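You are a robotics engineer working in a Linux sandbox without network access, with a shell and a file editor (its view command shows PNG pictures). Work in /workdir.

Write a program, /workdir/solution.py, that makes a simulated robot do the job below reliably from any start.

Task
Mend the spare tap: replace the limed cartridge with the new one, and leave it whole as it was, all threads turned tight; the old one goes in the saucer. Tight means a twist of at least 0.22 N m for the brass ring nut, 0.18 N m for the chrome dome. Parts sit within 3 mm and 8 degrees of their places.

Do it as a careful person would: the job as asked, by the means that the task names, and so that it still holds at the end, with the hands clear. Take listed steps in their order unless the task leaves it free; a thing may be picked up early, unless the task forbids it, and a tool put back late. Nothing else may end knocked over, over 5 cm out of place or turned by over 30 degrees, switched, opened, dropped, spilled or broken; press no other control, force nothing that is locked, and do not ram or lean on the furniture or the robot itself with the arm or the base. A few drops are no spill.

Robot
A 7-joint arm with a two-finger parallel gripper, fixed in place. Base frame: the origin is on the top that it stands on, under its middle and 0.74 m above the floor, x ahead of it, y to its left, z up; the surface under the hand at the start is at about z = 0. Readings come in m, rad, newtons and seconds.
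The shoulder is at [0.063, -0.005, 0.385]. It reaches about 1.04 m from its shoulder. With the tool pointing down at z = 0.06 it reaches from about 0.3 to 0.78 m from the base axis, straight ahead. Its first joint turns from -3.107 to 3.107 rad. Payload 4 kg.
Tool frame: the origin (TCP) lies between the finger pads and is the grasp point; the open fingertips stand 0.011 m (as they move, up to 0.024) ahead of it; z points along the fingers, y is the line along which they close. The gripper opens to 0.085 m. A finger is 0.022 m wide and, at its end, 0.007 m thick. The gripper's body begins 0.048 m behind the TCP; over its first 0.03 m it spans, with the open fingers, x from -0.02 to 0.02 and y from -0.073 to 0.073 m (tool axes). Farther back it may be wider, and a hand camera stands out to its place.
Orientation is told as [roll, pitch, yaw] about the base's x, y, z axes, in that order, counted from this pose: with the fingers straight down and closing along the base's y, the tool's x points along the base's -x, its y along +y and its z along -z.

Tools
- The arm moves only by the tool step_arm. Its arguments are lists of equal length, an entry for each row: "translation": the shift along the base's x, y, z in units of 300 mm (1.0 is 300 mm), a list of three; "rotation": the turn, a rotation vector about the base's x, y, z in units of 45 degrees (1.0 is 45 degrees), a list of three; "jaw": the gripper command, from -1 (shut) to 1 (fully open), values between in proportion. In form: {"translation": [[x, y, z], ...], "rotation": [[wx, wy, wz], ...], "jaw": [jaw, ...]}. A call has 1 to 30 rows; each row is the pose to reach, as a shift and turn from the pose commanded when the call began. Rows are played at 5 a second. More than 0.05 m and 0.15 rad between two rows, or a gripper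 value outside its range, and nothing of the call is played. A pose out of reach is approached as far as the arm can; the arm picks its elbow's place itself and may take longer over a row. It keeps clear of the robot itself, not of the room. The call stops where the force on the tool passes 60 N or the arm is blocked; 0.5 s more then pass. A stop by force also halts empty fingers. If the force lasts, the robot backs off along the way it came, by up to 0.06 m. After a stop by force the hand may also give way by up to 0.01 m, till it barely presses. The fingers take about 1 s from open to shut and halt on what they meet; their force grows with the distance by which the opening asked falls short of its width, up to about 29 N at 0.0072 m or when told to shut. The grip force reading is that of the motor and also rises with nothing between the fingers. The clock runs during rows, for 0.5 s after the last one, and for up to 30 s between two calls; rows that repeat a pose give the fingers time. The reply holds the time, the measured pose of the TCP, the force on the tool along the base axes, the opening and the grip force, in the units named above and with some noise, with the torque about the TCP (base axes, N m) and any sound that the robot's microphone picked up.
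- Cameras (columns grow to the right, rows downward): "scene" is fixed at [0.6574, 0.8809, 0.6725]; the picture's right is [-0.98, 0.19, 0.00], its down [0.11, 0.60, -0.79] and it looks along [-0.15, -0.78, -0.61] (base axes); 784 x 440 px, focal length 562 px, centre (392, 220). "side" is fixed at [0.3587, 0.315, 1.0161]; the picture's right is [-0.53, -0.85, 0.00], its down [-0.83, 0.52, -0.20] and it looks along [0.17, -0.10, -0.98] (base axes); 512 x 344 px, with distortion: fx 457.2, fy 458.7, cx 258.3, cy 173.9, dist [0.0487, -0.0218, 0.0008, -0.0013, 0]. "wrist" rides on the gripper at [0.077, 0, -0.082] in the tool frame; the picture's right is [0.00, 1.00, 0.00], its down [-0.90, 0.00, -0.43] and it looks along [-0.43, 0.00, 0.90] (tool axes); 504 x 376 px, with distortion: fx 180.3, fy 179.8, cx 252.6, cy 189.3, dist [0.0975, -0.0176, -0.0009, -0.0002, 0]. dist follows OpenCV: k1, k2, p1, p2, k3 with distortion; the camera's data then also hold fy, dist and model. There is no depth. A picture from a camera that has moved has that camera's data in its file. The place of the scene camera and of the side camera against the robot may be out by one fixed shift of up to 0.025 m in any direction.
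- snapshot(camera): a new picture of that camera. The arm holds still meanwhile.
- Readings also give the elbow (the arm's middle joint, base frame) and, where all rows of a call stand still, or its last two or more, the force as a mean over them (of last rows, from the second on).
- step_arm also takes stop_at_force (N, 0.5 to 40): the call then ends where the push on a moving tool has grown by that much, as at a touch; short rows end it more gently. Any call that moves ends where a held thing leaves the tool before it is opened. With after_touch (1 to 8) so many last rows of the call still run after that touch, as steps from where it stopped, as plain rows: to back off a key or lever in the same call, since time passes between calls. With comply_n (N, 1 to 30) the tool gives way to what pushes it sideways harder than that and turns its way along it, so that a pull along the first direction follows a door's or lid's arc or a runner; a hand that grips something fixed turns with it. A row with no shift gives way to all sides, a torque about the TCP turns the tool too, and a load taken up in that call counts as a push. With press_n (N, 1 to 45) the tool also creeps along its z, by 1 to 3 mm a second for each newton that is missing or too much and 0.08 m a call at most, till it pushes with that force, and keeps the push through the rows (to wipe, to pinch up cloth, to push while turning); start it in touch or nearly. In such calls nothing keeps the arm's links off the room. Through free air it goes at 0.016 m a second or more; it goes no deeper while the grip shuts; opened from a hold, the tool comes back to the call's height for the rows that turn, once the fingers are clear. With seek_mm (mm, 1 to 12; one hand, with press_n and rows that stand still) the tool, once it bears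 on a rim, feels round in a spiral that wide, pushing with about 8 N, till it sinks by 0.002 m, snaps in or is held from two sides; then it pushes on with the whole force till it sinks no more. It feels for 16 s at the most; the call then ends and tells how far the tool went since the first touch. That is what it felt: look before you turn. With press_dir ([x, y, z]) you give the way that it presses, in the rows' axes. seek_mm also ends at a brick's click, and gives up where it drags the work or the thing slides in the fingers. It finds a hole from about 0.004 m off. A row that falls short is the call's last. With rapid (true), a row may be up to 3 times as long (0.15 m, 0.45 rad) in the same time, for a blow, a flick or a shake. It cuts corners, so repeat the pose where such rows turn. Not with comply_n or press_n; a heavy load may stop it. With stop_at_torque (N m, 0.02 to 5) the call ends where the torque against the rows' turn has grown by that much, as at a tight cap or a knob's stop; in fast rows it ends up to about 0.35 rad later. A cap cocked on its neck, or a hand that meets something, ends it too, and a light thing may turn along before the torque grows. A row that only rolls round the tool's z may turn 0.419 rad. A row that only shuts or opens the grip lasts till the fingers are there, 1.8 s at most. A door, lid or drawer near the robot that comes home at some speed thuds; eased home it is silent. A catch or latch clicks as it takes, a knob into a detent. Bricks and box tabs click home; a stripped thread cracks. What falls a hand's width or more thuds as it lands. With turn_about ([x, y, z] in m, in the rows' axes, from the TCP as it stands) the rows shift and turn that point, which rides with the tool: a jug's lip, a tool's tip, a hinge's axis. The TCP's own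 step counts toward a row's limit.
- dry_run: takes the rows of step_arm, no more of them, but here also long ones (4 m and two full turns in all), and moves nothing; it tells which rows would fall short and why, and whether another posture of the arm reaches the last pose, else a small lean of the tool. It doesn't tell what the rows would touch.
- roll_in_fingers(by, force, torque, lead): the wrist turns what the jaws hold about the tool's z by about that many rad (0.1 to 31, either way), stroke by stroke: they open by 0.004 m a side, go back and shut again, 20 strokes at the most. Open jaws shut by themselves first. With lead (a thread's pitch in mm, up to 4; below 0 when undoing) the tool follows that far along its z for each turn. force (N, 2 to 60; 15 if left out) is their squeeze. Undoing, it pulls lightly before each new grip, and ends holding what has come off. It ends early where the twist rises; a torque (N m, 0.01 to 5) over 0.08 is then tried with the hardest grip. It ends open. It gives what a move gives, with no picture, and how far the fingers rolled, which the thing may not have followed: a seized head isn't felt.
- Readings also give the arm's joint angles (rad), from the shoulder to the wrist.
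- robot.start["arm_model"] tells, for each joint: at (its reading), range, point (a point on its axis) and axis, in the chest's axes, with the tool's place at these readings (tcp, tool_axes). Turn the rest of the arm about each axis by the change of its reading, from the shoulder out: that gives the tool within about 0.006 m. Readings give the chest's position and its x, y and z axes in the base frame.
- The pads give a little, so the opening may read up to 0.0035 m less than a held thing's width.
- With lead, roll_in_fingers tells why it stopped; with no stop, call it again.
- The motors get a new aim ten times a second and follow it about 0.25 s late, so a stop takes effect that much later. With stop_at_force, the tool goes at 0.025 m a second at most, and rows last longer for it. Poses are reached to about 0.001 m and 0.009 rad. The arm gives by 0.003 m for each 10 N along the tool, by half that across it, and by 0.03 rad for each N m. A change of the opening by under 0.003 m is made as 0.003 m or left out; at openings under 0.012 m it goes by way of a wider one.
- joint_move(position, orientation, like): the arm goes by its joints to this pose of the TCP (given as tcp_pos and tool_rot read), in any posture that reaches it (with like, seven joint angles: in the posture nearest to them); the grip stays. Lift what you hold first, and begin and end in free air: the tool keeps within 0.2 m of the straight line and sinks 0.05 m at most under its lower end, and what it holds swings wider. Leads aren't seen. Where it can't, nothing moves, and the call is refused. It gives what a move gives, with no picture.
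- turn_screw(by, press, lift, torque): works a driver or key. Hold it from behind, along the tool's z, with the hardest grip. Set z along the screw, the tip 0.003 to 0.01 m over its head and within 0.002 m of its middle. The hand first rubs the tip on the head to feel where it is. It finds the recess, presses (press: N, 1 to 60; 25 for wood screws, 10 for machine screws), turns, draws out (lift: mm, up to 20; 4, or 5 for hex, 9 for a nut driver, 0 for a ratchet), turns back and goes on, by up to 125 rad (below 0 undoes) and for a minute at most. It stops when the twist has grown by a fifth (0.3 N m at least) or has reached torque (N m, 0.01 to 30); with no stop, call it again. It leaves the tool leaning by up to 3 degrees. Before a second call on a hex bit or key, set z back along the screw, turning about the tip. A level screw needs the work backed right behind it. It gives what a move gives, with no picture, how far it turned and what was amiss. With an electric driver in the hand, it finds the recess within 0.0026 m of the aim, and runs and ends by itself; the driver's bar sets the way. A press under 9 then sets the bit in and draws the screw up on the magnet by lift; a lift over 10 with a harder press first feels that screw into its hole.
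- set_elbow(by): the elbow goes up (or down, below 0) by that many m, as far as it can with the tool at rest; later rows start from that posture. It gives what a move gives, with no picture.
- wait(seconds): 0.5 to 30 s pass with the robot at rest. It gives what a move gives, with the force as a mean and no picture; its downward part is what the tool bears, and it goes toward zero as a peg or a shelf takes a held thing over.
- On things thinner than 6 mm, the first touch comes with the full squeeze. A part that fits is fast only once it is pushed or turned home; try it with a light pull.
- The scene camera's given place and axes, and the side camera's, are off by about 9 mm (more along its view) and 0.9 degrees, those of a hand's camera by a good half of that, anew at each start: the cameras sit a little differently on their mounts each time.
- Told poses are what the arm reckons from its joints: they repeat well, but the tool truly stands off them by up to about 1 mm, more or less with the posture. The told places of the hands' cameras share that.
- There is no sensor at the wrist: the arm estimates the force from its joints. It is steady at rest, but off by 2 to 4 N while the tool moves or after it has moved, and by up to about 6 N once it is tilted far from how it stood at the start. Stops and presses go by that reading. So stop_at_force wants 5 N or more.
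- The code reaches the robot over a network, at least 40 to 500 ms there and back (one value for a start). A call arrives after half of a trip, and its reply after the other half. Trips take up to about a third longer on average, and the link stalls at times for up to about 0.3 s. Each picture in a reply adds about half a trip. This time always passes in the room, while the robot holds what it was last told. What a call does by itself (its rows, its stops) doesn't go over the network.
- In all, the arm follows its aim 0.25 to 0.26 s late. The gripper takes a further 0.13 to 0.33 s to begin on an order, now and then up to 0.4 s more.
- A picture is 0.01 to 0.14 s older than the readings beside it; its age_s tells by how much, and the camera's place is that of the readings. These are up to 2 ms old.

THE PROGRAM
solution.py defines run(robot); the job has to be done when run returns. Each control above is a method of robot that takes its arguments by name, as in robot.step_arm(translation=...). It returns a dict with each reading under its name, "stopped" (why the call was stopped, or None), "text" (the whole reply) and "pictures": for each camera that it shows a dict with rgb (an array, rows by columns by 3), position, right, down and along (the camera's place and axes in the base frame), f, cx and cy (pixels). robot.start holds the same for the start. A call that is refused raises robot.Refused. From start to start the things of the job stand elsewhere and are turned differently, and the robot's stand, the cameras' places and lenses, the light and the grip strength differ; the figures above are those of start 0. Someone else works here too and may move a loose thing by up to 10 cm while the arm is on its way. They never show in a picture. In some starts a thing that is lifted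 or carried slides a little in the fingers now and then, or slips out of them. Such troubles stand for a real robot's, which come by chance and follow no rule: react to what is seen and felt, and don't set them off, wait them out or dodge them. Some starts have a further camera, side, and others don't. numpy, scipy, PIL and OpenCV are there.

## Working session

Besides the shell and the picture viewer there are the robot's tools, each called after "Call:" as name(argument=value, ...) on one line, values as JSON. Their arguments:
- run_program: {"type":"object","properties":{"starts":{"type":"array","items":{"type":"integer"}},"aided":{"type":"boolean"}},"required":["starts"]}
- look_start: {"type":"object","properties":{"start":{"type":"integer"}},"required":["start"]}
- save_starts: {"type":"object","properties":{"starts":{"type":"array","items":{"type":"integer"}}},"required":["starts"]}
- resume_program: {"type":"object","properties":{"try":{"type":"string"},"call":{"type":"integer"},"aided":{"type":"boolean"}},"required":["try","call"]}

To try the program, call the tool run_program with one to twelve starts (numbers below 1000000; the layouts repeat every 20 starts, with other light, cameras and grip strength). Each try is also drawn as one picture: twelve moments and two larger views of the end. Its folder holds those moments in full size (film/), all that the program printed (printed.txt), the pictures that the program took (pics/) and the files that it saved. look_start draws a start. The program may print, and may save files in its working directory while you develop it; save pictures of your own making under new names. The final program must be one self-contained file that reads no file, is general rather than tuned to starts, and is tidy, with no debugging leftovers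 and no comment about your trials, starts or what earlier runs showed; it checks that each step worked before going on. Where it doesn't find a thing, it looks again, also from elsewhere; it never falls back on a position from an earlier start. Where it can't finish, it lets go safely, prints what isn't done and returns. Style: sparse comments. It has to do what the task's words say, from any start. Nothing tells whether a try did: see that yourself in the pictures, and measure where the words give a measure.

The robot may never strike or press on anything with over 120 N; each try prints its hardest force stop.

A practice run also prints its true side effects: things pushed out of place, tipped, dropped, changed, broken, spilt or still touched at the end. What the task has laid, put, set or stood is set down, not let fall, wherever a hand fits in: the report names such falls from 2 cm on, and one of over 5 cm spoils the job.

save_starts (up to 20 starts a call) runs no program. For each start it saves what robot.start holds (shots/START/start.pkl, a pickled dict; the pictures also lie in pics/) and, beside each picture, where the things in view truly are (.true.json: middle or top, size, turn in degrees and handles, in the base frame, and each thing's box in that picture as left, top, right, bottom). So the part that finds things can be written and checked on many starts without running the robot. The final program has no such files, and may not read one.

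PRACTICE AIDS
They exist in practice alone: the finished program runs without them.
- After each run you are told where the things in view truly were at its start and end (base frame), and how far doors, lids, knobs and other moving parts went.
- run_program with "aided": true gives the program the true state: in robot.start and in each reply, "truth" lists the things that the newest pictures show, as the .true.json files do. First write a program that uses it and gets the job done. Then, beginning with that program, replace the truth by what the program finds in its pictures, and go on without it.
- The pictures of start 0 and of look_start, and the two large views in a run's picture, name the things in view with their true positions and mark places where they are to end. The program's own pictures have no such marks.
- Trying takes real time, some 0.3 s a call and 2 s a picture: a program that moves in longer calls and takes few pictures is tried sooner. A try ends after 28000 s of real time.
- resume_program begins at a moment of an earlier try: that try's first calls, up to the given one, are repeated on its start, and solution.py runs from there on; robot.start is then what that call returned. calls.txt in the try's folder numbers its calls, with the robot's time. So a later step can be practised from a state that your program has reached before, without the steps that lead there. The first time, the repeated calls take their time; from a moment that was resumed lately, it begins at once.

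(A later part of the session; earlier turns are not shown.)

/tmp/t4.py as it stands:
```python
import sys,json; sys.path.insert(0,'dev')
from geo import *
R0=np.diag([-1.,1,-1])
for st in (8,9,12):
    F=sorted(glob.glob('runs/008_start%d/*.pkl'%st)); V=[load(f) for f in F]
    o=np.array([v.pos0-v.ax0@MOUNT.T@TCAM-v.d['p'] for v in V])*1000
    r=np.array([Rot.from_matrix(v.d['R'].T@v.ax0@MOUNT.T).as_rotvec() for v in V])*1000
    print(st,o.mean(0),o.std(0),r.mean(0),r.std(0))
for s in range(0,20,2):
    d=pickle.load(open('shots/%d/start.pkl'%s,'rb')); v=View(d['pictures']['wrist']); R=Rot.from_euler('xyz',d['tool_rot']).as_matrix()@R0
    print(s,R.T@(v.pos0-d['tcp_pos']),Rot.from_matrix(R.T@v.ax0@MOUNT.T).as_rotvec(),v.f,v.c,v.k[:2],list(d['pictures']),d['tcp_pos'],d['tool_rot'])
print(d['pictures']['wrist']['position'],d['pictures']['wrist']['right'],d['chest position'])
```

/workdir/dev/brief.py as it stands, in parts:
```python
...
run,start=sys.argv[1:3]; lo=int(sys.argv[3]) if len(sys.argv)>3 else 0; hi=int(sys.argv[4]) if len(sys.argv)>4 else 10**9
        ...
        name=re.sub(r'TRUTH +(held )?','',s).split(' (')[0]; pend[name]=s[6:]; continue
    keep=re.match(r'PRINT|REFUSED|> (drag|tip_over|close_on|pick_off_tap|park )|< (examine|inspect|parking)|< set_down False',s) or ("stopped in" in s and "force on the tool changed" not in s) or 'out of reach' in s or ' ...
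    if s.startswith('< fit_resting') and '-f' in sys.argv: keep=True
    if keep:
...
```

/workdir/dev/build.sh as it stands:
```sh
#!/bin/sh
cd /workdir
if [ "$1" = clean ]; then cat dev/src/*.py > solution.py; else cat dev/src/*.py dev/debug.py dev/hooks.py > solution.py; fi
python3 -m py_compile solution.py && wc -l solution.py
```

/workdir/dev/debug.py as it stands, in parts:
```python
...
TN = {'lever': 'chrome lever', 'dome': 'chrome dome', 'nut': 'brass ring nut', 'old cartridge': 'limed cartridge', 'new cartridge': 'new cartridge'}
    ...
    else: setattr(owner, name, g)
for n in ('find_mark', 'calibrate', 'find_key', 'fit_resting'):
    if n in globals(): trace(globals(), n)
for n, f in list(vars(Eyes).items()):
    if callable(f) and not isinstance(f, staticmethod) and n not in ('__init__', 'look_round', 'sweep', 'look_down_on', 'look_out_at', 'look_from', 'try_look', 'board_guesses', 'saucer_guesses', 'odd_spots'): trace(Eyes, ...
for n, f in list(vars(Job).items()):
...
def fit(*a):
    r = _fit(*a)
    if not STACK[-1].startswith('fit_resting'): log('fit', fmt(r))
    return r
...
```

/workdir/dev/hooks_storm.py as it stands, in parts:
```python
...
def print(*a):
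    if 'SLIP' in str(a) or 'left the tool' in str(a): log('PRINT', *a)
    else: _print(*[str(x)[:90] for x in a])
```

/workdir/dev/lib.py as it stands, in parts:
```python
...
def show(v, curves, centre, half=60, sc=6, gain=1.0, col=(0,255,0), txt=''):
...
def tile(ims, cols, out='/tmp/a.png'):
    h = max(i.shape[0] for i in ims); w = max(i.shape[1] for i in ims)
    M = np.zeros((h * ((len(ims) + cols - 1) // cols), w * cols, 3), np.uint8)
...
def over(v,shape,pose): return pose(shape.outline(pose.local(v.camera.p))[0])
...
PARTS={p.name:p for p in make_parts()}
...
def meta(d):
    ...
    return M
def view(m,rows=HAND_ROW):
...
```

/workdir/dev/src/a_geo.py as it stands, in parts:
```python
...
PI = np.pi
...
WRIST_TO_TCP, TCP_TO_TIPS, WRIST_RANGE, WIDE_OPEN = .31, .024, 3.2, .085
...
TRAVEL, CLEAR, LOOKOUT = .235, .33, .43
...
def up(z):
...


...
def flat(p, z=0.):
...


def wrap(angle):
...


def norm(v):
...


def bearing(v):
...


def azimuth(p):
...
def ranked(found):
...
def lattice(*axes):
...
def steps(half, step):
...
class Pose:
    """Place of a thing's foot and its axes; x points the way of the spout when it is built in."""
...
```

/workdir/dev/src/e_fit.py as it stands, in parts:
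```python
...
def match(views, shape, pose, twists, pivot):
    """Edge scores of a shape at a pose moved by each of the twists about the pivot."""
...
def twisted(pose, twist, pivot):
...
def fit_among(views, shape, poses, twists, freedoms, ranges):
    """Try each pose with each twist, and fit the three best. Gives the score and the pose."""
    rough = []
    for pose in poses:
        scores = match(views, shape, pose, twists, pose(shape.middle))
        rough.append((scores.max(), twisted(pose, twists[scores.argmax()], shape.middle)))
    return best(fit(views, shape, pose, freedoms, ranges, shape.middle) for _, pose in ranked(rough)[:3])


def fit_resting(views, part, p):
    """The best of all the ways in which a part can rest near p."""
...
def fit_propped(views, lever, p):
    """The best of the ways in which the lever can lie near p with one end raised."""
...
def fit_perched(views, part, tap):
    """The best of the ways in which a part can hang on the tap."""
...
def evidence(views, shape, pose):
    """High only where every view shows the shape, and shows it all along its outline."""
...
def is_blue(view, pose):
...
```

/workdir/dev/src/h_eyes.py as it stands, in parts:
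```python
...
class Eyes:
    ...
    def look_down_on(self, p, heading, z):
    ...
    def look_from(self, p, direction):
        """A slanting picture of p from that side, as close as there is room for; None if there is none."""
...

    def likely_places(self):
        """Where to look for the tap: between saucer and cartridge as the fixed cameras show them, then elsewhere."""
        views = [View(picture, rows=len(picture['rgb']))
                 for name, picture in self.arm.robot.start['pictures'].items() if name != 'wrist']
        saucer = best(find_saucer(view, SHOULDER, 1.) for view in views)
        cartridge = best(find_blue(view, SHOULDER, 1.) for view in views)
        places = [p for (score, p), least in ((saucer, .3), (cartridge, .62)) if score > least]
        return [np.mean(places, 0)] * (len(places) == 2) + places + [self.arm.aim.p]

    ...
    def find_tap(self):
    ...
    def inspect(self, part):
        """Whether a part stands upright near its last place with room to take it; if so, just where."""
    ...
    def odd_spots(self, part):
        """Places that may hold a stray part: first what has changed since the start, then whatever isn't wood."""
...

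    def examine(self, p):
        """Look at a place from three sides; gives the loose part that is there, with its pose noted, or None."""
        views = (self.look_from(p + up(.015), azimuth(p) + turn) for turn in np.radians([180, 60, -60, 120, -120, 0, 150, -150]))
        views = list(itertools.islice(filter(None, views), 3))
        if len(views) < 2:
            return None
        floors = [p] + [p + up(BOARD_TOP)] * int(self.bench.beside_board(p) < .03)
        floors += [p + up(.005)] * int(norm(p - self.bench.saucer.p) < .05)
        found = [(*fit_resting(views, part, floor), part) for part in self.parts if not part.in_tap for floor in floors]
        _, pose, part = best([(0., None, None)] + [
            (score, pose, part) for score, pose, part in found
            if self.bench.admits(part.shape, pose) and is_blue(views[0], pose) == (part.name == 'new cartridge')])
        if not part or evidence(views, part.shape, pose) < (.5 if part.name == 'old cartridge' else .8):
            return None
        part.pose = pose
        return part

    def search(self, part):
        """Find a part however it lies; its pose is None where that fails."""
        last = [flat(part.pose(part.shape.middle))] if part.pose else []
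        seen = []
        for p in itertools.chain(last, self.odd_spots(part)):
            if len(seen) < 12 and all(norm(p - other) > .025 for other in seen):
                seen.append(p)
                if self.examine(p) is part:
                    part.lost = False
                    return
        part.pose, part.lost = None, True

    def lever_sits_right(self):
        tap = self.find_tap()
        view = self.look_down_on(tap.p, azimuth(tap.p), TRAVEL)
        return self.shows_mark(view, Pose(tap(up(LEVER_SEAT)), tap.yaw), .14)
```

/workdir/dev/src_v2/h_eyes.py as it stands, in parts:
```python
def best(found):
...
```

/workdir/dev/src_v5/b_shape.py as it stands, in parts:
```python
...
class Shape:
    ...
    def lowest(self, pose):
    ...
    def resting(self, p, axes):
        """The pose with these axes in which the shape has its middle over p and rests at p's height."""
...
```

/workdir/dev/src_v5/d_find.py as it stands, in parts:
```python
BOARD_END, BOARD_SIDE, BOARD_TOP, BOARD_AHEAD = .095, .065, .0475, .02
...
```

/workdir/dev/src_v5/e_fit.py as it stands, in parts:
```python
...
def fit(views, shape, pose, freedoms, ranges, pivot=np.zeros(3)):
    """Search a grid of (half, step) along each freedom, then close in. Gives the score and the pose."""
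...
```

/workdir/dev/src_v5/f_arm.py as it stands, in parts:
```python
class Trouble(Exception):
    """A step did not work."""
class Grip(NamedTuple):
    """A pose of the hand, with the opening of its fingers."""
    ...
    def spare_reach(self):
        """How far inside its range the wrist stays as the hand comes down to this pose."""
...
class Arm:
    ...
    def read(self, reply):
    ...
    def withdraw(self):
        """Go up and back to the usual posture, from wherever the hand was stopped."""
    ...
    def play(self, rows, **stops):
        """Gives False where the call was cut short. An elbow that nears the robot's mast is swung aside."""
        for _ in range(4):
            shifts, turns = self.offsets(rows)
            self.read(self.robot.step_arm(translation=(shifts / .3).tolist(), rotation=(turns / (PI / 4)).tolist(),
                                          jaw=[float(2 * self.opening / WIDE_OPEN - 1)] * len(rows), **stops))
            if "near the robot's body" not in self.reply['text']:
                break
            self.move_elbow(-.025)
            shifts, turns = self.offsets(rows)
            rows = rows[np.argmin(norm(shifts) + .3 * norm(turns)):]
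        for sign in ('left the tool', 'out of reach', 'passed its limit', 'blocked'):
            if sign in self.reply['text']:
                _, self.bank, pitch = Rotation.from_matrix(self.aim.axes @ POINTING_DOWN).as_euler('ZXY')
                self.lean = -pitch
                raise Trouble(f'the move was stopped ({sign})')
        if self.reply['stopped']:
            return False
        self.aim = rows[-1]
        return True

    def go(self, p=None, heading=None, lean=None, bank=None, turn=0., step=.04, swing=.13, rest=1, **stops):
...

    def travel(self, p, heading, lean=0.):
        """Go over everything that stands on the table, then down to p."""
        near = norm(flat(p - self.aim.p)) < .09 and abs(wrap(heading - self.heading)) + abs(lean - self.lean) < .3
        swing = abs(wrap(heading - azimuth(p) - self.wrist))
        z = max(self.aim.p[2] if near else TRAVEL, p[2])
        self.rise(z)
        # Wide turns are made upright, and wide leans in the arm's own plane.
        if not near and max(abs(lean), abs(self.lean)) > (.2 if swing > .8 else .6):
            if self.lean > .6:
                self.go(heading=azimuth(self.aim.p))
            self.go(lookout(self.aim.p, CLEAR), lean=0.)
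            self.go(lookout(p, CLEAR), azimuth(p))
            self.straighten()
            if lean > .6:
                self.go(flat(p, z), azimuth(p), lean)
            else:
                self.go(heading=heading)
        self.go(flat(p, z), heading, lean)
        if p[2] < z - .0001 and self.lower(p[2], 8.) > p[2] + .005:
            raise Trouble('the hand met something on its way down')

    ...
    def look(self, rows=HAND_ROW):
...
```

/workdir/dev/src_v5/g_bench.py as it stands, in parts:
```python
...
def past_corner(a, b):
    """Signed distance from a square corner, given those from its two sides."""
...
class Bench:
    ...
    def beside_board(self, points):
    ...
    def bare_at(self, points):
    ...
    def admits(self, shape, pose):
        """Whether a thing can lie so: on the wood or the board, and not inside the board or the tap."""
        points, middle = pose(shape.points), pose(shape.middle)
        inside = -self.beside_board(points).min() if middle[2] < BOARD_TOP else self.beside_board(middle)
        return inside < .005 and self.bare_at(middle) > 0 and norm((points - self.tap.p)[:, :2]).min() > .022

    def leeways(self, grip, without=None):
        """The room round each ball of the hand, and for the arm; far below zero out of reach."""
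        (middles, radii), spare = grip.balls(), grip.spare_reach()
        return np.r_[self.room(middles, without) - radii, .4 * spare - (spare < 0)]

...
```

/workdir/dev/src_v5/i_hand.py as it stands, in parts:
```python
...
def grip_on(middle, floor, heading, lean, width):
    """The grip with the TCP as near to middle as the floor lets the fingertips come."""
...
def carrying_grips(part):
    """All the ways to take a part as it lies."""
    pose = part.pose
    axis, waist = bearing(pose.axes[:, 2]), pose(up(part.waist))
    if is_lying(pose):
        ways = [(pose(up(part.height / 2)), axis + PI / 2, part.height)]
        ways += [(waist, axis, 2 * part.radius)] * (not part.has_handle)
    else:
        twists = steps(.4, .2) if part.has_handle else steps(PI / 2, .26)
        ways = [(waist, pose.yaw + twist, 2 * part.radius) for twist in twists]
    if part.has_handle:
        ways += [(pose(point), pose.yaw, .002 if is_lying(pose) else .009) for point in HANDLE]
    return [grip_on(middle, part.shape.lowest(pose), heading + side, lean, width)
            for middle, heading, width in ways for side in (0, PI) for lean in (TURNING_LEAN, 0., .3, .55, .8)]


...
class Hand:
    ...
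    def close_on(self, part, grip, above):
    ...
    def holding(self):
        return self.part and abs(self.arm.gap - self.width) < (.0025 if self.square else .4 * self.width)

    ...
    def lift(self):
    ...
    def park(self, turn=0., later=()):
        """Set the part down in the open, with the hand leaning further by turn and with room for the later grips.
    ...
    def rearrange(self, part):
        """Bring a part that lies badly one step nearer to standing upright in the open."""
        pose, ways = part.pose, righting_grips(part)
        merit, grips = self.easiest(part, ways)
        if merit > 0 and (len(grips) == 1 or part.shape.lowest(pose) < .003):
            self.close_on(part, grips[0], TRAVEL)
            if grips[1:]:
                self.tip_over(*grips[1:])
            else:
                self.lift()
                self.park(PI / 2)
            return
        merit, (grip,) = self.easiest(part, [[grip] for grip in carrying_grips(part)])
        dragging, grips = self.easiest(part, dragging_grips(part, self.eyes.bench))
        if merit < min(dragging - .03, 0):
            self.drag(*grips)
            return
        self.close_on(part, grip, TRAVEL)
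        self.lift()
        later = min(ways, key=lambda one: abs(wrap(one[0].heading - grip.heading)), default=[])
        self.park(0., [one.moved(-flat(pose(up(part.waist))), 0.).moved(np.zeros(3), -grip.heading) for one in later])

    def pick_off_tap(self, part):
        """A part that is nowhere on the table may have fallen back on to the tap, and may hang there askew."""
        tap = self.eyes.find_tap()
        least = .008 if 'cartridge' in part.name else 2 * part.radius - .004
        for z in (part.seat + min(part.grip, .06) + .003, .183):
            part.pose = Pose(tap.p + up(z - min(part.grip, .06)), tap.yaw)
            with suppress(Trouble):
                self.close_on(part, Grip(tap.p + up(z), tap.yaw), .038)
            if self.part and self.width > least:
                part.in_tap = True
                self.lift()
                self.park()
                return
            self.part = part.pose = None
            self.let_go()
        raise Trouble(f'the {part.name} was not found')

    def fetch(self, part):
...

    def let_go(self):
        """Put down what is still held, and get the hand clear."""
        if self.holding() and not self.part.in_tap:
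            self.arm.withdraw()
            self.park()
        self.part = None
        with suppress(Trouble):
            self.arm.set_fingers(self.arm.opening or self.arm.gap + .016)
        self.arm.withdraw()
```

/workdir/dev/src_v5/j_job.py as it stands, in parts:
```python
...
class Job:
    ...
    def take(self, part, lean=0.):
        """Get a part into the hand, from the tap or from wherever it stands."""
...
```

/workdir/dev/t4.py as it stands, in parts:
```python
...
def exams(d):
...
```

View /tmp/a.png

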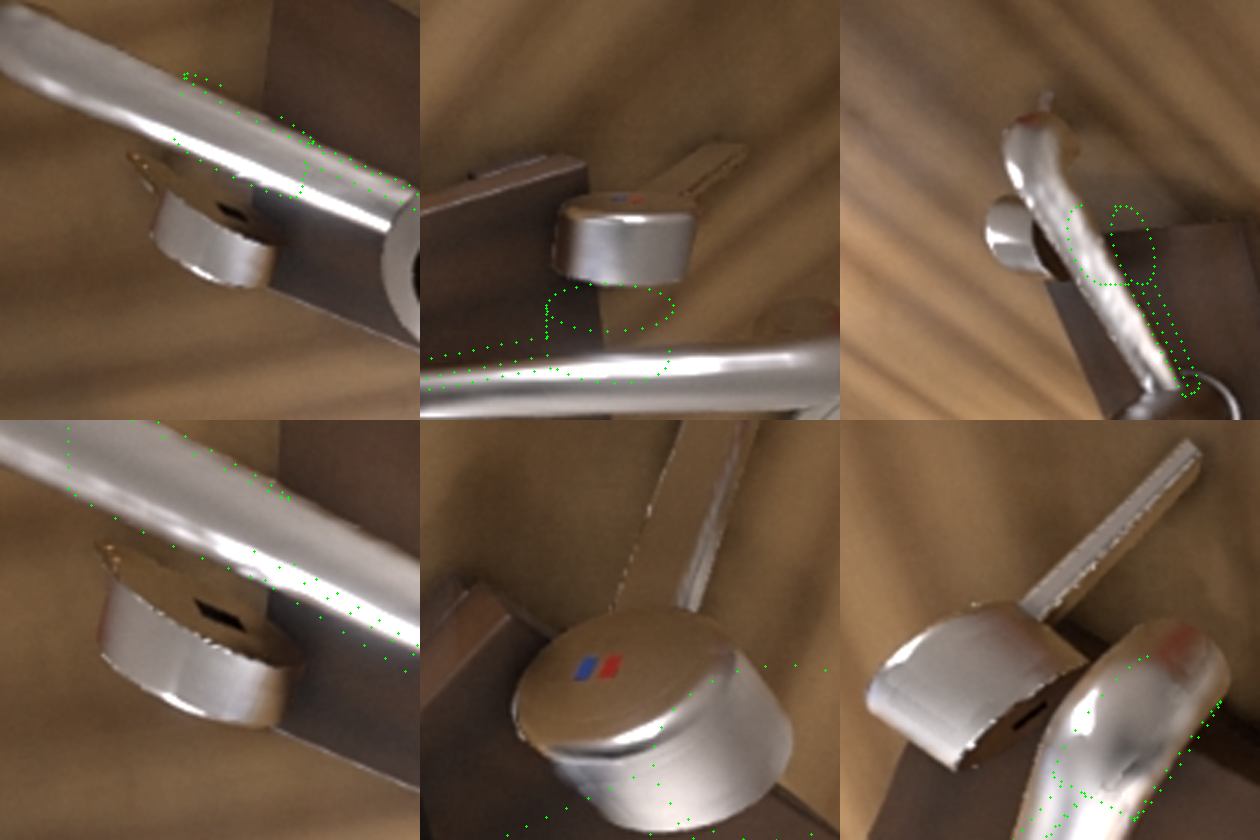

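```bash
cd /workdir; cat > dev/t4c.py <<'E'
exec(open('/workdir/dev/t4.py').read().split("def work")[0])
d='runs/034_start88'; M=meta(d); part=PARTS['lever']; ims=[]; shape=part.shape
E_=exams(d)
def work(e):
    p,pics=e; views=[view(M[k-1]) for k in pics]; out=[]
    angles = lattice(np.radians(np.arange(-30,30,5)), [.55,.65,.75,.85], [PI/2,-PI/2])
    poses=[shape.resting(np.array([.6,.345,0]),a) for a in Rotation.from_euler('ZYX',angles).as_matrix()]
    s,pose=fit_among(views,shape,poses,lattice(steps(.018,.003),steps(.018,.003),*[[0.]]*4),*ANY_WAY)
    return s,evidence(views,shape,pose),pose.p,pose.axes
J=[E_[0],E_[4]]
for (p,pics),(s,e,pp,ax) in zip(J,Pool(2).map(work,J)):
    views=[view(M[k-1]) for k in pics]
    pose=Pose(pp,ax); print(pics,round(s,2),round(e,2),pp,Rotation.from_matrix(ax).as_euler('ZYX'))
    for v in views: ims.append(show(v,[over(v,part.shape,pose)[::2]],np.array([.61,.35,.05]),half=70,sc=2,gain=1.4))
tile(ims,6)
E
OMP_NUM_THREADS=1 timeout 570 python3 dev/t4c.py
```

```text
[22, 23, 24] 0.73 0.46 [0.6  0.34 0.06] [0.41 0.59 1.84]
[41, 42, 43] 1.05 1.31 [0.6  0.34 0.07] [-0.11  0.74 -1.6 ]
```

View /tmp/a.png

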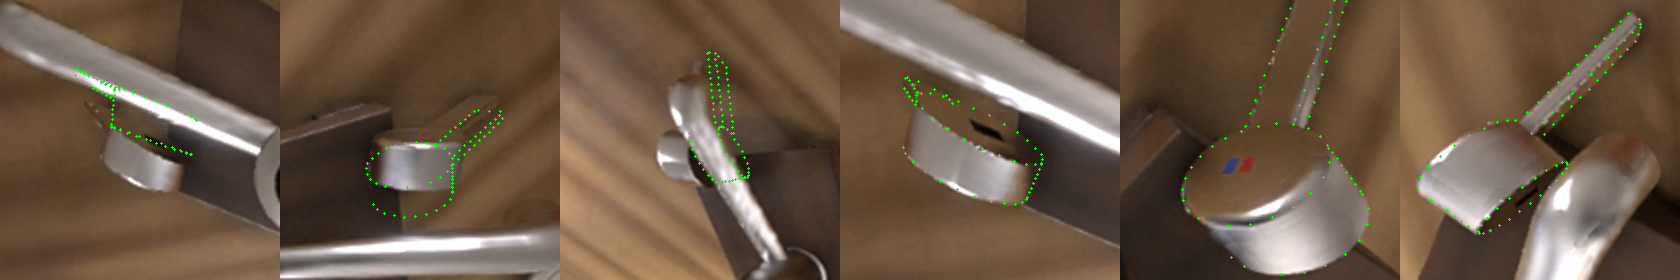

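```bash
cd /workdir; cat > dev/t4d.py <<'E'
exec(open('/workdir/dev/t4.py').read().split("def work")[0])
d='runs/034_start88'; M=meta(d); part=PARTS['lever']; ims=[]; shape=part.shape
E_=exams(d)
def work(e):
    p,pics=e; views=[view(M[k-1]) for k in pics]; out=[]
    angles = lattice(np.arange(36) * PI / 18, [-.7, -.5, -.3, .35, .55, .75], np.arange(4) * PI / 2)
    poses = [shape.resting(p, axes) for axes in Rotation.from_euler('ZYX', angles).as_matrix()]
    twists = lattice(steps(.052, .004), steps(.052, .004), *[[0.]] * 4)
    rough=[]
    for pose in poses:
        sc=match(views,shape,pose,twists,pose(shape.middle)); rough.append((sc.max(),twisted(pose,twists[sc.argmax()],shape.middle)))
    t0=time.time()
    for i,(s,pose) in enumerate(ranked(rough)[:30]):
        s2,q=fit(views,shape,pose,*ANY_WAY,shape.middle); out.append((round(float(evidence(views,shape,q)),2),i,round(float(s),2),round(s2,2),q.p.round(3).tolist()))
    return sorted(out)[::-1][:4],time.time()-t0
J=[E_[0],E_[4],E_[2],E_[6]]
for r in Pool(2).map(work,J): print(r)
E
OMP_NUM_THREADS=1 timeout 570 python3 dev/t4d.py
```

```text
([(0.78, 17, 0.61, 0.84, [0.631, 0.317, 0.018]), (0.76, 4, 0.66, 0.79, [0.583, 0.303, 0.033]), (0.74, 24, 0.6, 0.78, [0.616, 0.313, 0.022]), (0.72, 25, 0.59, 0.75, [0.582, 0.306, 0.021])], 7.1510748863220215)
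([(1.3, 7, 0.58, 1.04, [0.597, 0.337, 0.069]), (0.75, 2, 0.61, 0.67, [0.573, 0.297, 0.052]), (0.65, 8, 0.58, 0.64, [0.595, 0.301, 0.041]), (0.61, 12, 0.56, 0.69, [0.59, 0.302, 0.021])], 6.69067120552063)
([(0.94, 6, 0.52, 0.85, [0.597, 0.337, 0.069]), (0.74, 3, 0.55, 0.68, [0.598, 0.36, 0.07]), (0.6, 24, 0.49, 0.6, [0.596, 0.337, 0.045]), (0.56, 19, 0.5, 0.63, [0.638, 0.305, 0.066])], 6.161317825317383)
([(0.93, 11, 0.52, 0.86, [0.597, 0.337, 0.07]), (0.75, 17, 0.5, 0.67, [0.598, 0.36, 0.07]), (0.74, 1, 0.55, 0.67, [0.598, 0.36, 0.07]), (0.59, 21, 0.5, 0.62, [0.596, 0.337, 0.046])], 6.4094696044921875)
```

```bash
cd /workdir; cat > dev/ed.py <<'E'
def sub(f,a,b):
    f='/workdir/dev/src/'+f; s=open(f).read(); assert s.count(a)==1,(f,a,s.count(a)); open(f,'w').write(s.replace(a,b))
def between(f,a,b,new):
    f='/workdir/dev/src/'+f; s=open(f).read(); i=s.index(a); j=s.index(b,i); open(f,'w').write(s[:i]+new+s[j:])
E
python3 - <<'E'
exec(open('dev/ed.py').read())
sub('e_fit.py','''"""Try each pose with each twist, and fit the three best. Gives the score and the pose."""''','''"""Try each pose with each twist, and fit the best few. Gives the score and the pose."""''')
sub('e_fit.py','''    return best(fit(views, shape, pose, freedoms, ranges, shape.middle) for _, pose in ranked(rough)[:3])''','''    few = ranked(rough)[:3 + len(rough) // 40]
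    return best(fit(views, shape, pose, freedoms, ranges, shape.middle) for _, pose in few)''')
between('g_bench.py','        inside = -self.beside_board','\n    def leeways','''        sunk = -past_corner(self.beside_board(points), points[:, 2] - BOARD_TOP).min()
        overhang = self.beside_board(middle) * (points[:, 2].min() > .04)
        return max(sunk, overhang) < .005 and self.bare_at(middle) > 0 and norm((points - self.tap.p)[:, :2]).min() > .022
''')
# slip: open the fingers
sub('f_arm.py','''        for sign in ('left the tool', 'out of reach', 'passed its limit', 'blocked'):
''','''        if 'left the tool' in self.reply['text']:
            self.opening = min(self.gap + .02, WIDE_OPEN)
        for sign in ('left the tool', 'out of reach', 'passed its limit', 'blocked'):
''')
sub('i_hand.py','''        return self.part and abs(self.arm.gap - self.width) < (.0025 if self.square else .4 * self.width)''',
'''        if not self.part or self.arm.opening:
            return False
        return abs(self.arm.gap - self.width) < (.0025 if self.square else .4 * self.width)''')
# wide leans
sub('f_arm.py','''            if self.lean > .6:
                self.go(heading=azimuth(self.aim.p))
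''','''            if self.lean > .6:
                self.face_out(self.aim.p, self.lean)
''')
sub('f_arm.py','''                self.go(flat(p, z), azimuth(p), lean)
''','''                self.face_out(flat(p, z), lean)
''')
sub('f_arm.py','''    def travel(self''','''    def face_out(self, p, lean):
        self.go(p, azimuth(p), lean if Grip(p, azimuth(p), lean).spare_reach() > 0 else .3)

    def travel(self''')
# eyes
sub('h_eyes.py','''    def likely_places(self):''','''    def look_about(self, p):
        """Pictures of p from three sides, or from two; none where there is no room for that."""
        turns = np.radians([180, 60, -60, 120, -120, 0, 150, -150])
        views = list(itertools.islice(filter(None, (self.look_from(p, azimuth(p) + turn) for turn in turns)), 3))
        return views if len(views) > 1 else []

    def likely_places(self):''')
between('h_eyes.py','    def examine(self, p):','    def lever_sits_right','''    def examine(self, p):
        """Look at a place from several sides; gives the loose parts that are there, with their poses noted."""
        bench, views = self.bench, self.look_about(p + up(.015))
        loose = [part for part in self.parts if views and not part.in_tap]
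        floors = [p] + [p + up(BOARD_TOP)] * int(bench.beside_board(p) < .03)
        floors += [p + up(.005)] * int(norm(p - bench.saucer.p) < .05)
        fits = [(*fit_resting(views, part, floor), part) for part in loose for floor in floors]
        fits += [(*fit_propped(views, part, p), part)
                 for part in loose if part.has_handle and part.lost and bench.beside_board(p) < .07]
        found = []
        for _, pose, part in ranked(fits):
            overlaps = any(norm(other.pose(other.shape.points) - pose(up(part.waist))).min() < .7 * part.radius
                           or norm(other.pose(up(other.waist)) - pose(part.shape.points)).min() < .7 * other.radius
                           for other in found)
            if part in found or overlaps or not bench.admits(part.shape, pose):
                continue
            if is_blue(views[0], pose) == (part.name == 'new cartridge'):
                if evidence(views, part.shape, pose) < (.5 if part.name == 'old cartridge' else .8):
                    break
                part.pose = pose
                found.append(part)
        return found

    def search(self, part):
        """Find a part however it lies on the table; its pose is None where that fails."""
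        last = [flat(part.pose(part.shape.middle))] if part.pose else []
        seen = []
        for p in itertools.chain(last, self.odd_spots(part)):
            if len(seen) < 12 and all(norm(p - other) > .025 for other in seen):
                seen.append(p)
                if part in self.examine(p):
                    part.lost = False
                    return
        part.pose, part.lost = None, True

    def search_tap(self, part):
        """The pose of a part that has fallen on to the open tap, or None; one that is lost may be there unseen."""
        if any(other.in_tap for other in self.parts[:self.parts.index(part)]):
            return None
        tap = self.find_tap()
        if views := self.look_about(tap.p + up(.15)):
            _, pose = fit_perched(views, part, tap)
            if evidence(views, part.shape, pose) > .87:
                return pose
        return Pose(tap.p + up(part.seat), tap.yaw) if part.lost else None

    def shows_in_tap(self, cartridge):
        tap = self.find_tap()
        return is_blue(self.look_down_on(tap.p, azimuth(tap.p), TRAVEL), Pose(tap.p + up(cartridge.seat)))

''')
between('i_hand.py','    def pick_off_tap','    def let_go','''    def pick_off_tap(self, part, pose):
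        """Take a fallen part off the tap, across the way that it hangs, and park it; tells whether it was there."""
        middle, part.pose = pose(part.shape.middle), pose
        heading = pose.yaw if part.has_handle or pose.tilt < .15 else bearing(pose.axes[:, 2])
        heading += PI * (abs(wrap(heading - azimuth(middle))) > PI / 2)
        z = max(middle[2] + .012, part.seat + min(part.grip, .06) + .003)
        with suppress(Trouble):
            self.close_on(part, Grip(flat(middle, z), heading), .038)
        if not self.part or self.width < (.008 if 'cartridge' in part.name else 2 * part.radius - .004):
            self.part = part.pose = None
            self.let_go()
            return False
        part.in_tap = True
        self.lift()
        self.park()
        return True

    def fetch(self, part):
        """Have a loose part stand upright where the hand can take it, and know just where."""
        eyes = self.eyes
        for _ in range(10):
            if part.stands and eyes.inspect(part):
                return
            if not part.pose and (pose := eyes.search_tap(part)):
                self.pick_off_tap(part, pose)
            eyes.search(part)
            if not part.pose:
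                raise Trouble(f'the {part.name} was not found')
            awkward = sum(norm(flat(grip.p - part.pose.p)) < .015 for grip in self.tried[-3:]) > 1
            part.stands = not awkward and part.pose.tilt < .1 and part.pose.p[2] < .003 and eyes.inspect(part)
            if part.stands:
                return
            self.rearrange(part)
        raise Trouble(f'the {part.name} does not come to stand')

''')
sub('i_hand.py','''    return [grip_on(middle, part.shape.lowest(pose), heading + side, lean, width)
''','''    floor = part.shape.lowest(pose)
    return [grip_on(middle, BOARD_TOP if middle[2] > BOARD_TOP else floor, heading + side, lean, width)
''')
sub('i_hand.py',"part.shape.lowest(pose) < .003):","pose(up(part.waist))[2] < part.radius + .003):")
sub('i_hand.py','''and park it; tells whether it was there."""''','''and park it."""''')
sub('i_hand.py','''            self.let_go()
            return False
''','''            self.let_go()
            return
''')
sub('i_hand.py','''        self.park()
        return True
''','''        self.park()
''')
E
grep -n "def put_on" -A16 dev/src/j_job.py
```

```text
146:    def put_on(self, part):
147-        if not part.in_tap:
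148-            self.eyes.find_tap()
149-        self.take(part)
150-        self.arm.heard = ''
151-        self.insert(part)
152-        if part.pitch:
153-            self.tighten(part)
154-        if part is self.lever:
155-            self.press_home(part)
156-        self.hand.release()
157-        if part is self.lever and not self.eyes.lever_sits_right():
158-            raise Trouble('the lever does not sit as it did')
159-
160-    def attempt(self, name, step, *arguments):
161-        for _ in range(ATTEMPTS):
162-            try:
```

```bash
cd /workdir; python3 - <<'E'
exec(open('dev/ed.py').read())
sub('j_job.py','''    def put_on(self, part):
        if not part.in_tap:
            self.eyes.find_tap()
''','''    def confirm_cartridge(self):
        new = self.new
        if not new.in_tap:
            self.put_on(new)
        if not self.eyes.shows_in_tap(new):
            new.in_tap, new.pose = False, None
            raise Trouble('the new cartridge is not in the tap')

    def put_on(self, part):
        if not part.in_tap:
            if not part.stands:
                self.hand.fetch(part)
            self.eyes.find_tap()
            if part is self.nut:
                self.confirm_cartridge()
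''')
sub('h_eyes.py','''        tap = self.find_tap()
        return is_blue(''','''        tap = self.bench.tap
        return is_blue(''')
E
cat > dev/hooks_tap.py <<'E'
# --- drops on to the tap, recovered by the program itself
def drill(job):
    arm, hand, eyes = job.arm, job.hand, job.eyes
    rng = np.random.default_rng(int(arm.robot.start['pictures']['wrist']['rgb'].sum()))
    job.attempt('survey', job.survey)
    for part, n in zip(job.parts, COUNTS):
        if part is job.new and not job.attempt('discard', job.discard, job.old): return
        for k in range(n):
            def toss():
                job.take(part); tap = job.bench.tap
                arm.travel(flat(tap.p + np.r_[rng.normal(0, .003, 2), 0], TRAVEL), arm.heading if part.pitch else tap.yaw + hand.twist)
                z = rng.uniform(max(.2, part.seat + part.grip + .035), .235)
                arm.go(flat(arm.aim.p, z - .012))
                rows = [Pose(flat(arm.aim.p, z + .02 * i), arm.aim.axes) for i in range(2)]
                arm.opening = hand.width + .016; arm.play(rows + rows[-1:] * 4)
                hand.part = None; arm.withdraw(); arm.look()
            if not job.attempt('toss', toss): return
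            t = TRUTH[TN[part.name]]; c = np.array(t['centre']); off = flat(c - job.bench.tap.p); t0 = arm.robot.t
            builtins.print('%s z%.3f r%.0f t%s' % (part.name[:3], c[2], norm(off) * 1000, t.get('tilt')), end=' ')
            if not job.attempt('fetch', job.take_off, part): return
            builtins.print('%.0fs' % (arm.robot.t - t0), end='; ')
        if n == 0 and part.in_tap and part is not job.old: job.attempt('off', job.take_off, part)
    builtins.print('END')
Job.run = drill
_attempt = Job.attempt
def attempt(self, name, step, *a):
    if self.arm.robot.t > 4000: return False
    return _attempt(self, name, step, *a)
Job.attempt = attempt
ATTEMPTS = 4
COUNTS = (3, 1, 2, 2, 2)
E
cp dev/hooks_tap.py dev/hooks.py; sed -i "s/'fit_resting'):/'fit_resting', 'fit_perched', 'fit_propped', 'evidence'):/; s/if not STACK\[-1\].startswith('fit_resting')/if not STACK[-1].startswith('fit_')/; s/'look_from', 'try_look'/'look_from', 'look_about', 'try_look'/" dev/debug.py; sed -i "s/pick_off_tap|park )|< (examine|inspect|parking)/pick_off_tap|park )|< (examine|inspect|parking|search_tap)/; s/s.startswith('< fit_resting')/s.startswith(('< fit_','< evid'))/" dev/brief.py; dev/build.sh
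```

```text
1745 solution.py
```

Call:
run_program(starts=[80,81,82,83,84,85,86,87,88,92,93,94], aided=true)

```text
start 80: the program ran to its end; ended at 91 s after 39 calls; force stops 0; side effects: none; picture: runs/035_start80/film.png
truly, at the start (base frame, m): spare tap body middle [0.511, 0.239, 0.067], turned -106.0 degrees; new cartridge middle [0.401, 0.024, 0.033], turned -150.0 degrees; chrome dome middle [0.498, 0.194, 0.137], turned -106.0 degrees; chrome lever middle [0.508, 0.229, 0.173], turned -106.0 degrees; scrap top [0.772, 0.332, 0.005], turned -108.0 degrees; spare tap leaflet middle [0.585, -0.141, 0.133], turned -146.0 degrees
truly, at the end (base frame, m): spare tap body middle [0.511, 0.239, 0.067], turned -106.0 degrees; new cartridge middle [0.401, 0.024, 0.033], turned -150.0 degrees; chrome dome middle [0.498, 0.194, 0.137], turned -106.0 degrees; chrome lever middle [0.508, 0.229, 0.173], turned -106.0 degrees; scrap top [0.772, 0.332, 0.005], turned -108.0 degrees; spare tap leaflet middle [0.585, -0.141, 0.133], turned -146.0 degrees; saucer middle [0.772, 0.332, 0.011], turned -108.0 degrees
hed', 'fit_propped', 'evidence'): log('fit', fmt(r))
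           ~~~~~~~~~~~~~~~~~~~~^^^^^^^^^^^^^^^^^^^^^^^^^^^^^^^^^^^^^^^^^^^^^^^^^^^^^^^^^
TypeError: startswith expected at most 3 arguments, got 4

t 89.7 calls 39 pics 12

start 81: the program ran to its end; ended at 86 s after 39 calls; force stops 0; side effects: none; picture: runs/035_start81/film.png
truly, at the start (base frame, m): spare tap body middle [0.468, -0.118, 0.067], turned 149.0 degrees; new cartridge middle [0.21, -0.195, 0.033], turned 170.0 degrees; chrome dome middle [0.428, -0.094, 0.137], turned 149.0 degrees; chrome lever middle [0.459, -0.113, 0.173], turned 149.0 degrees; scrap top [0.738, -0.199, 0.005], turned 170.0 degrees
truly, at the end (base frame, m): spare tap body middle [0.468, -0.118, 0.067], turned 149.0 degrees; new cartridge middle [0.21, -0.195, 0.033], turned 170.0 degrees; chrome dome middle [0.428, -0.094, 0.137], turned 149.0 degrees; chrome lever middle [0.459, -0.113, 0.173], turned 149.0 degrees; scrap top [0.738, -0.199, 0.005], turned 170.0 degrees; spare tap leaflet middle [0.262, -0.4, 0.133], turned -175.0 degrees; saucer middle [0.738, -0.199, 0.011], turned 170.0 degrees
hed', 'fit_propped', 'evidence'): log('fit', fmt(r))
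           ~~~~~~~~~~~~~~~~~~~~^^^^^^^^^^^^^^^^^^^^^^^^^^^^^^^^^^^^^^^^^^^^^^^^^^^^^^^^^
TypeError: startswith expected at most 3 arguments, got 4

t 84.8 calls 39 pics 12

start 82: the program ran to its end; ended at 71 s after 39 calls; force stops 0; side effects: none; picture: runs/035_start82/film.png
truly, at the start (base frame, m): spare tap body middle [0.61, 0.098, 0.067], turned -137.0 degrees; new cartridge middle [0.432, 0.038, 0.033], turned -129.0 degrees; chrome dome middle [0.576, 0.066, 0.137], turned -137.0 degrees; chrome lever middle [0.602, 0.091, 0.173], turned -137.0 degrees; scrap top [0.809, 0.334, 0.005], turned -114.0 degrees
truly, at the end (base frame, m): spare tap body middle [0.61, 0.098, 0.067], turned -137.0 degrees; new cartridge middle [0.432, 0.038, 0.033], turned -129.0 degrees; chrome dome middle [0.576, 0.066, 0.137], turned -137.0 degrees; chrome lever middle [0.602, 0.091, 0.173], turned -137.0 degrees; scrap top [0.809, 0.334, 0.005], turned -114.0 degrees; spare tap leaflet middle [0.634, -0.165, 0.133], turned -134.0 degrees
hed', 'fit_propped', 'evidence'): log('fit', fmt(r))
           ~~~~~~~~~~~~~~~~~~~~^^^^^^^^^^^^^^^^^^^^^^^^^^^^^^^^^^^^^^^^^^^^^^^^^^^^^^^^^
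TypeError: startswith expected at most 3 arguments, got 4

t 70.4 calls 39 pics 12

start 83: the program ran to its end; ended at 74 s after 39 calls; force stops 0; side effects: none; picture: runs/035_start83/film.png
truly, at the start (base frame, m): spare tap body middle [0.554, 0.108, 0.067], turned -104.0 degrees; new cartridge middle [0.358, -0.034, 0.033], turned -140.0 degrees; chrome dome middle [0.543, 0.063, 0.137], turned -104.0 degrees; chrome lever middle [0.551, 0.098, 0.173], turned -104.0 degrees; scrap top [0.737, 0.27, 0.005], turned -133.0 degrees; spare tap leaflet middle [0.561, -0.225, 0.133], turned -136.0 degrees
truly, at the end (base frame, m): spare tap body middle [0.554, 0.108, 0.067], turned -104.0 degrees; new cartridge middle [0.358, -0.034, 0.033], turned -140.0 degrees; chrome dome middle [0.543, 0.063, 0.137], turned -104.0 degrees; chrome lever middle [0.551, 0.098, 0.173], turned -104.0 degrees; scrap top [0.737, 0.27, 0.005], turned -133.0 degrees; spare tap leaflet middle [0.561, -0.225, 0.133], turned -136.0 degrees; saucer middle [0.737, 0.27, 0.011], turned -133.0 degrees
hed', 'fit_propped', 'evidence'): log('fit', fmt(r))
           ~~~~~~~~~~~~~~~~~~~~^^^^^^^^^^^^^^^^^^^^^^^^^^^^^^^^^^^^^^^^^^^^^^^^^^^^^^^^^
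TypeError: startswith expected at most 3 arguments, got 4

t 73.6 calls 39 pics 12

start 84: the program ran to its end; ended at 77 s after 39 calls; force stops 0; side effects: none; picture: runs/035_start84/film.png
truly, at the start (base frame, m): spare tap body middle [0.526, 0.313, 0.067], turned -101.0 degrees; new cartridge middle [0.356, 0.178, 0.033], turned -155.0 degrees; chrome dome middle [0.517, 0.267, 0.137], turned -101.0 degrees; chrome lever middle [0.524, 0.303, 0.173], turned -101.0 degrees; scrap top [0.719, 0.452, 0.005], turned -136.0 degrees
truly, at the end (base frame, m): spare tap body middle [0.526, 0.313, 0.067], turned -101.0 degrees; new cartridge middle [0.356, 0.178, 0.033], turned -155.0 degrees; chrome dome middle [0.517, 0.267, 0.137], turned -101.0 degrees; chrome lever middle [0.524, 0.303, 0.173], turned -101.0 degrees; scrap top [0.719, 0.452, 0.005], turned -136.0 degrees; spare tap leaflet middle [0.635, 0.051, 0.133], turned -132.0 degrees; saucer middle [0.719, 0.452, 0.011], turned -136.0 degrees
hed', 'fit_propped', 'evidence'): log('fit', fmt(r))
           ~~~~~~~~~~~~~~~~~~~~^^^^^^^^^^^^^^^^^^^^^^^^^^^^^^^^^^^^^^^^^^^^^^^^^^^^^^^^^
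TypeError: startswith expected at most 3 arguments, got 4

t 76.4 calls 39 pics 12

start 85: the program ran to its end; ended at 75 s after 38 calls; force stops 0; side effects: none; picture: runs/035_start85/film.png
truly, at the start (base frame, m): spare tap body middle [0.05, 0.497, 0.067], turned -113.0 degrees; new cartridge middle [0.131, 0.251, 0.033], turned -73.0 degrees; chrome dome middle [0.032, 0.454, 0.137], turned -113.0 degrees; chrome lever middle [0.046, 0.488, 0.173], turned -113.0 degrees; scrap top [0.139, 0.793, 0.005], turned -55.0 degrees
truly, at the end (base frame, m): spare tap body middle [0.05, 0.497, 0.067], turned -113.0 degrees; new cartridge middle [0.131, 0.251, 0.033], turned -73.0 degrees; chrome dome middle [0.032, 0.454, 0.137], turned -113.0 degrees; chrome lever middle [0.046, 0.488, 0.173], turned -113.0 degrees; scrap top [0.139, 0.793, 0.005], turned -55.0 degrees; spare tap leaflet middle [0.334, 0.27, 0.133], turned -93.0 degrees
hed', 'fit_propped', 'evidence'): log('fit', fmt(r))
           ~~~~~~~~~~~~~~~~~~~~^^^^^^^^^^^^^^^^^^^^^^^^^^^^^^^^^^^^^^^^^^^^^^^^^^^^^^^^^
TypeError: startswith expected at most 3 arguments, got 4

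t 74.8 calls 38 pics 12

start 86: the program ran to its end; ended at 84 s after 39 calls; force stops 0; side effects: none; picture: runs/035_start86/film.png
truly, at the start (base frame, m): spare tap body middle [0.539, 0.192, 0.067], turned -124.0 degrees; new cartridge middle [0.365, 0.114, 0.033], turned -148.0 degrees; chrome dome middle [0.513, 0.153, 0.137], turned -124.0 degrees; chrome lever middle [0.533, 0.183, 0.173], turned -124.0 degrees; scrap top [0.693, 0.41, 0.005], turned -141.0 degrees
truly, at the end (base frame, m): spare tap body middle [0.539, 0.192, 0.067], turned -124.0 degrees; new cartridge middle [0.365, 0.114, 0.033], turned -148.0 degrees; chrome dome middle [0.513, 0.153, 0.137], turned -124.0 degrees; chrome lever middle [0.533, 0.183, 0.173], turned -124.0 degrees; scrap top [0.693, 0.41, 0.005], turned -141.0 degrees; spare tap leaflet middle [0.618, -0.041, 0.133], turned -134.0 degrees; saucer middle [0.693, 0.41, 0.011], turned -141.0 degrees
hed', 'fit_propped', 'evidence'): log('fit', fmt(r))
           ~~~~~~~~~~~~~~~~~~~~^^^^^^^^^^^^^^^^^^^^^^^^^^^^^^^^^^^^^^^^^^^^^^^^^^^^^^^^^
TypeError: startswith expected at most 3 arguments, got 4

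t 83.5 calls 39 pics 12

start 87: the program ran to its end; ended at 77 s after 39 calls; force stops 0; side effects: none; picture: runs/035_start87/film.png
truly, at the start (base frame, m): spare tap body middle [0.494, 0.279, 0.067], turned -122.0 degrees; new cartridge middle [0.389, 0.064, 0.033], turned -137.0 degrees; chrome dome middle [0.47, 0.239, 0.137], turned -122.0 degrees; chrome lever middle [0.489, 0.27, 0.173], turned -122.0 degrees; scrap top [0.774, 0.368, 0.005], turned -159.0 degrees; spare tap leaflet middle [0.569, -0.067, 0.133], turned -129.0 degrees
truly, at the end (base frame, m): spare tap body middle [0.494, 0.279, 0.067], turned -122.0 degrees; new cartridge middle [0.389, 0.064, 0.033], turned -137.0 degrees; chrome dome middle [0.47, 0.239, 0.137], turned -122.0 degrees; chrome lever middle [0.489, 0.27, 0.173], turned -122.0 degrees; scrap top [0.774, 0.368, 0.005], turned -159.0 degrees; spare tap leaflet middle [0.569, -0.067, 0.133], turned -129.0 degrees; saucer middle [0.774, 0.368, 0.011], turned -159.0 degrees
hed', 'fit_propped', 'evidence'): log('fit', fmt(r))
           ~~~~~~~~~~~~~~~~~~~~^^^^^^^^^^^^^^^^^^^^^^^^^^^^^^^^^^^^^^^^^^^^^^^^^^^^^^^^^
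TypeError: startswith expected at most 3 arguments, got 4

t 76.6 calls 39 pics 12

start 88: the program ran to its end; ended at 74 s after 39 calls; force stops 0; side effects: none; picture: runs/035_start88/film.png
truly, at the start (base frame, m): spare tap body middle [0.536, 0.298, 0.067], turned -171.0 degrees; new cartridge middle [0.432, 0.084, 0.033], turned -134.0 degrees; chrome dome middle [0.49, 0.291, 0.137], turned -171.0 degrees; chrome lever middle [0.526, 0.296, 0.173], turned -171.0 degrees; scrap top [0.818, 0.402, 0.005], turned -160.0 degrees; spare tap leaflet middle [0.713, 0.024, 0.133], turned -126.0 degrees
truly, at the end (base frame, m): spare tap body middle [0.536, 0.298, 0.067], turned -171.0 degrees; new cartridge middle [0.432, 0.084, 0.033], turned -134.0 degrees; chrome dome middle [0.49, 0.291, 0.137], turned -171.0 degrees; chrome lever middle [0.526, 0.296, 0.173], turned -171.0 degrees; scrap top [0.818, 0.402, 0.005], turned -160.0 degrees; spare tap leaflet middle [0.713, 0.024, 0.133], turned -126.0 degrees
hed', 'fit_propped', 'evidence'): log('fit', fmt(r))
           ~~~~~~~~~~~~~~~~~~~~^^^^^^^^^^^^^^^^^^^^^^^^^^^^^^^^^^^^^^^^^^^^^^^^^^^^^^^^^
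TypeError: startswith expected at most 3 arguments, got 4

t 73.4 calls 39 pics 12

start 92: the program ran to its end; ended at 74 s after 39 calls; force stops 0; side effects: none; picture: runs/035_start92/film.png
truly, at the start (base frame, m): spare tap body middle [0.622, 0.269, 0.067], turned 158.0 degrees; new cartridge middle [0.455, 0.068, 0.033], turned -134.0 degrees; chrome dome middle [0.579, 0.287, 0.137], turned 158.0 degrees; chrome lever middle [0.612, 0.273, 0.173], turned 158.0 degrees; scrap top [0.776, 0.401, 0.005], turned -140.0 degrees
truly, at the end (base frame, m): spare tap body middle [0.622, 0.269, 0.067], turned 158.0 degrees; new cartridge middle [0.455, 0.068, 0.033], turned -134.0 degrees; chrome dome middle [0.579, 0.287, 0.137], turned 158.0 degrees; chrome lever middle [0.612, 0.273, 0.173], turned 158.0 degrees; scrap top [0.776, 0.401, 0.005], turned -140.0 degrees; saucer middle [0.776, 0.401, 0.011], turned -140.0 degrees; spare tap leaflet middle [0.752, -0.035, 0.133], turned -133.0 degrees
hed', 'fit_propped', 'evidence'): log('fit', fmt(r))
           ~~~~~~~~~~~~~~~~~~~~^^^^^^^^^^^^^^^^^^^^^^^^^^^^^^^^^^^^^^^^^^^^^^^^^^^^^^^^^
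TypeError: startswith expected at most 3 arguments, got 4

t 74.0 calls 39 pics 12

start 93: the program ran to its end; ended at 90 s after 39 calls; force stops 0; side effects: none; picture: runs/035_start93/film.png
truly, at the start (base frame, m): spare tap body middle [0.583, 0.227, 0.067], turned -126.0 degrees; new cartridge middle [0.41, 0.093, 0.033], turned -128.0 degrees; chrome dome middle [0.556, 0.189, 0.137], turned -126.0 degrees; chrome lever middle [0.577, 0.219, 0.173], turned -126.0 degrees; scrap top [0.776, 0.39, 0.005], turned -129.0 degrees; spare tap leaflet middle [0.736, 0.06, 0.133], turned -132.0 degrees
truly, at the end (base frame, m): spare tap body middle [0.583, 0.227, 0.067], turned -126.0 degrees; new cartridge middle [0.41, 0.093, 0.033], turned -128.0 degrees; chrome dome middle [0.556, 0.189, 0.137], turned -126.0 degrees; chrome lever middle [0.577, 0.219, 0.173], turned -126.0 degrees; scrap top [0.776, 0.39, 0.005], turned -129.0 degrees; spare tap leaflet middle [0.736, 0.06, 0.133], turned -132.0 degrees; saucer middle [0.776, 0.39, 0.011], turned -129.0 degrees
hed', 'fit_propped', 'evidence'): log('fit', fmt(r))
           ~~~~~~~~~~~~~~~~~~~~^^^^^^^^^^^^^^^^^^^^^^^^^^^^^^^^^^^^^^^^^^^^^^^^^^^^^^^^^
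TypeError: startswith expected at most 3 arguments, got 4

t 89.0 calls 39 pics 12

start 94: the program ran to its end; ended at 70 s after 39 calls; force stops 0; side effects: none; picture: runs/035_start94/film.png
truly, at the start (base frame, m): spare tap body middle [0.566, 0.317, 0.067], turned -151.0 degrees; new cartridge middle [0.406, 0.143, 0.033], turned -154.0 degrees; chrome dome middle [0.525, 0.294, 0.137], turned -151.0 degrees; chrome lever middle [0.557, 0.311, 0.173], turned -151.0 degrees; scrap top [0.737, 0.523, 0.005], turned -160.0 degrees; spare tap leaflet middle [0.658, 0.031, 0.133], turned -141.0 degrees
truly, at the end (base frame, m): spare tap body middle [0.566, 0.317, 0.067], turned -151.0 degrees; new cartridge middle [0.406, 0.143, 0.033], turned -154.0 degrees; chrome dome middle [0.525, 0.294, 0.137], turned -151.0 degrees; chrome lever middle [0.557, 0.311, 0.173], turned -151.0 degrees; scrap top [0.737, 0.523, 0.005], turned -160.0 degrees; spare tap leaflet middle [0.658, 0.031, 0.133], turned -141.0 degrees; saucer middle [0.737, 0.523, 0.011], turned -160.0 degrees
hed', 'fit_propped', 'evidence'): log('fit', fmt(r))
           ~~~~~~~~~~~~~~~~~~~~^^^^^^^^^^^^^^^^^^^^^^^^^^^^^^^^^^^^^^^^^^^^^^^^^^^^^^^^^
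TypeError: startswith expected at most 3 arguments, got 4

t 69.9 calls 39 pics 12
```

```bash
cd /workdir; sed -i "s/    if not STACK\[-1\].startswith(.*/    if not STACK[-1].startswith('fit_'): log('fit', fmt(r))/" dev/debug.py; grep -n "startswith('fit_\|fit_perched" dev/debug.py; dev/build.sh
```

```text
55:for n in ('find_mark', 'calibrate', 'find_key', 'fit_resting', 'fit_perched', 'fit_propped', 'evidence'):
66:    if not STACK[-1].startswith('fit_'): log('fit', fmt(r))
1745 solution.py
```

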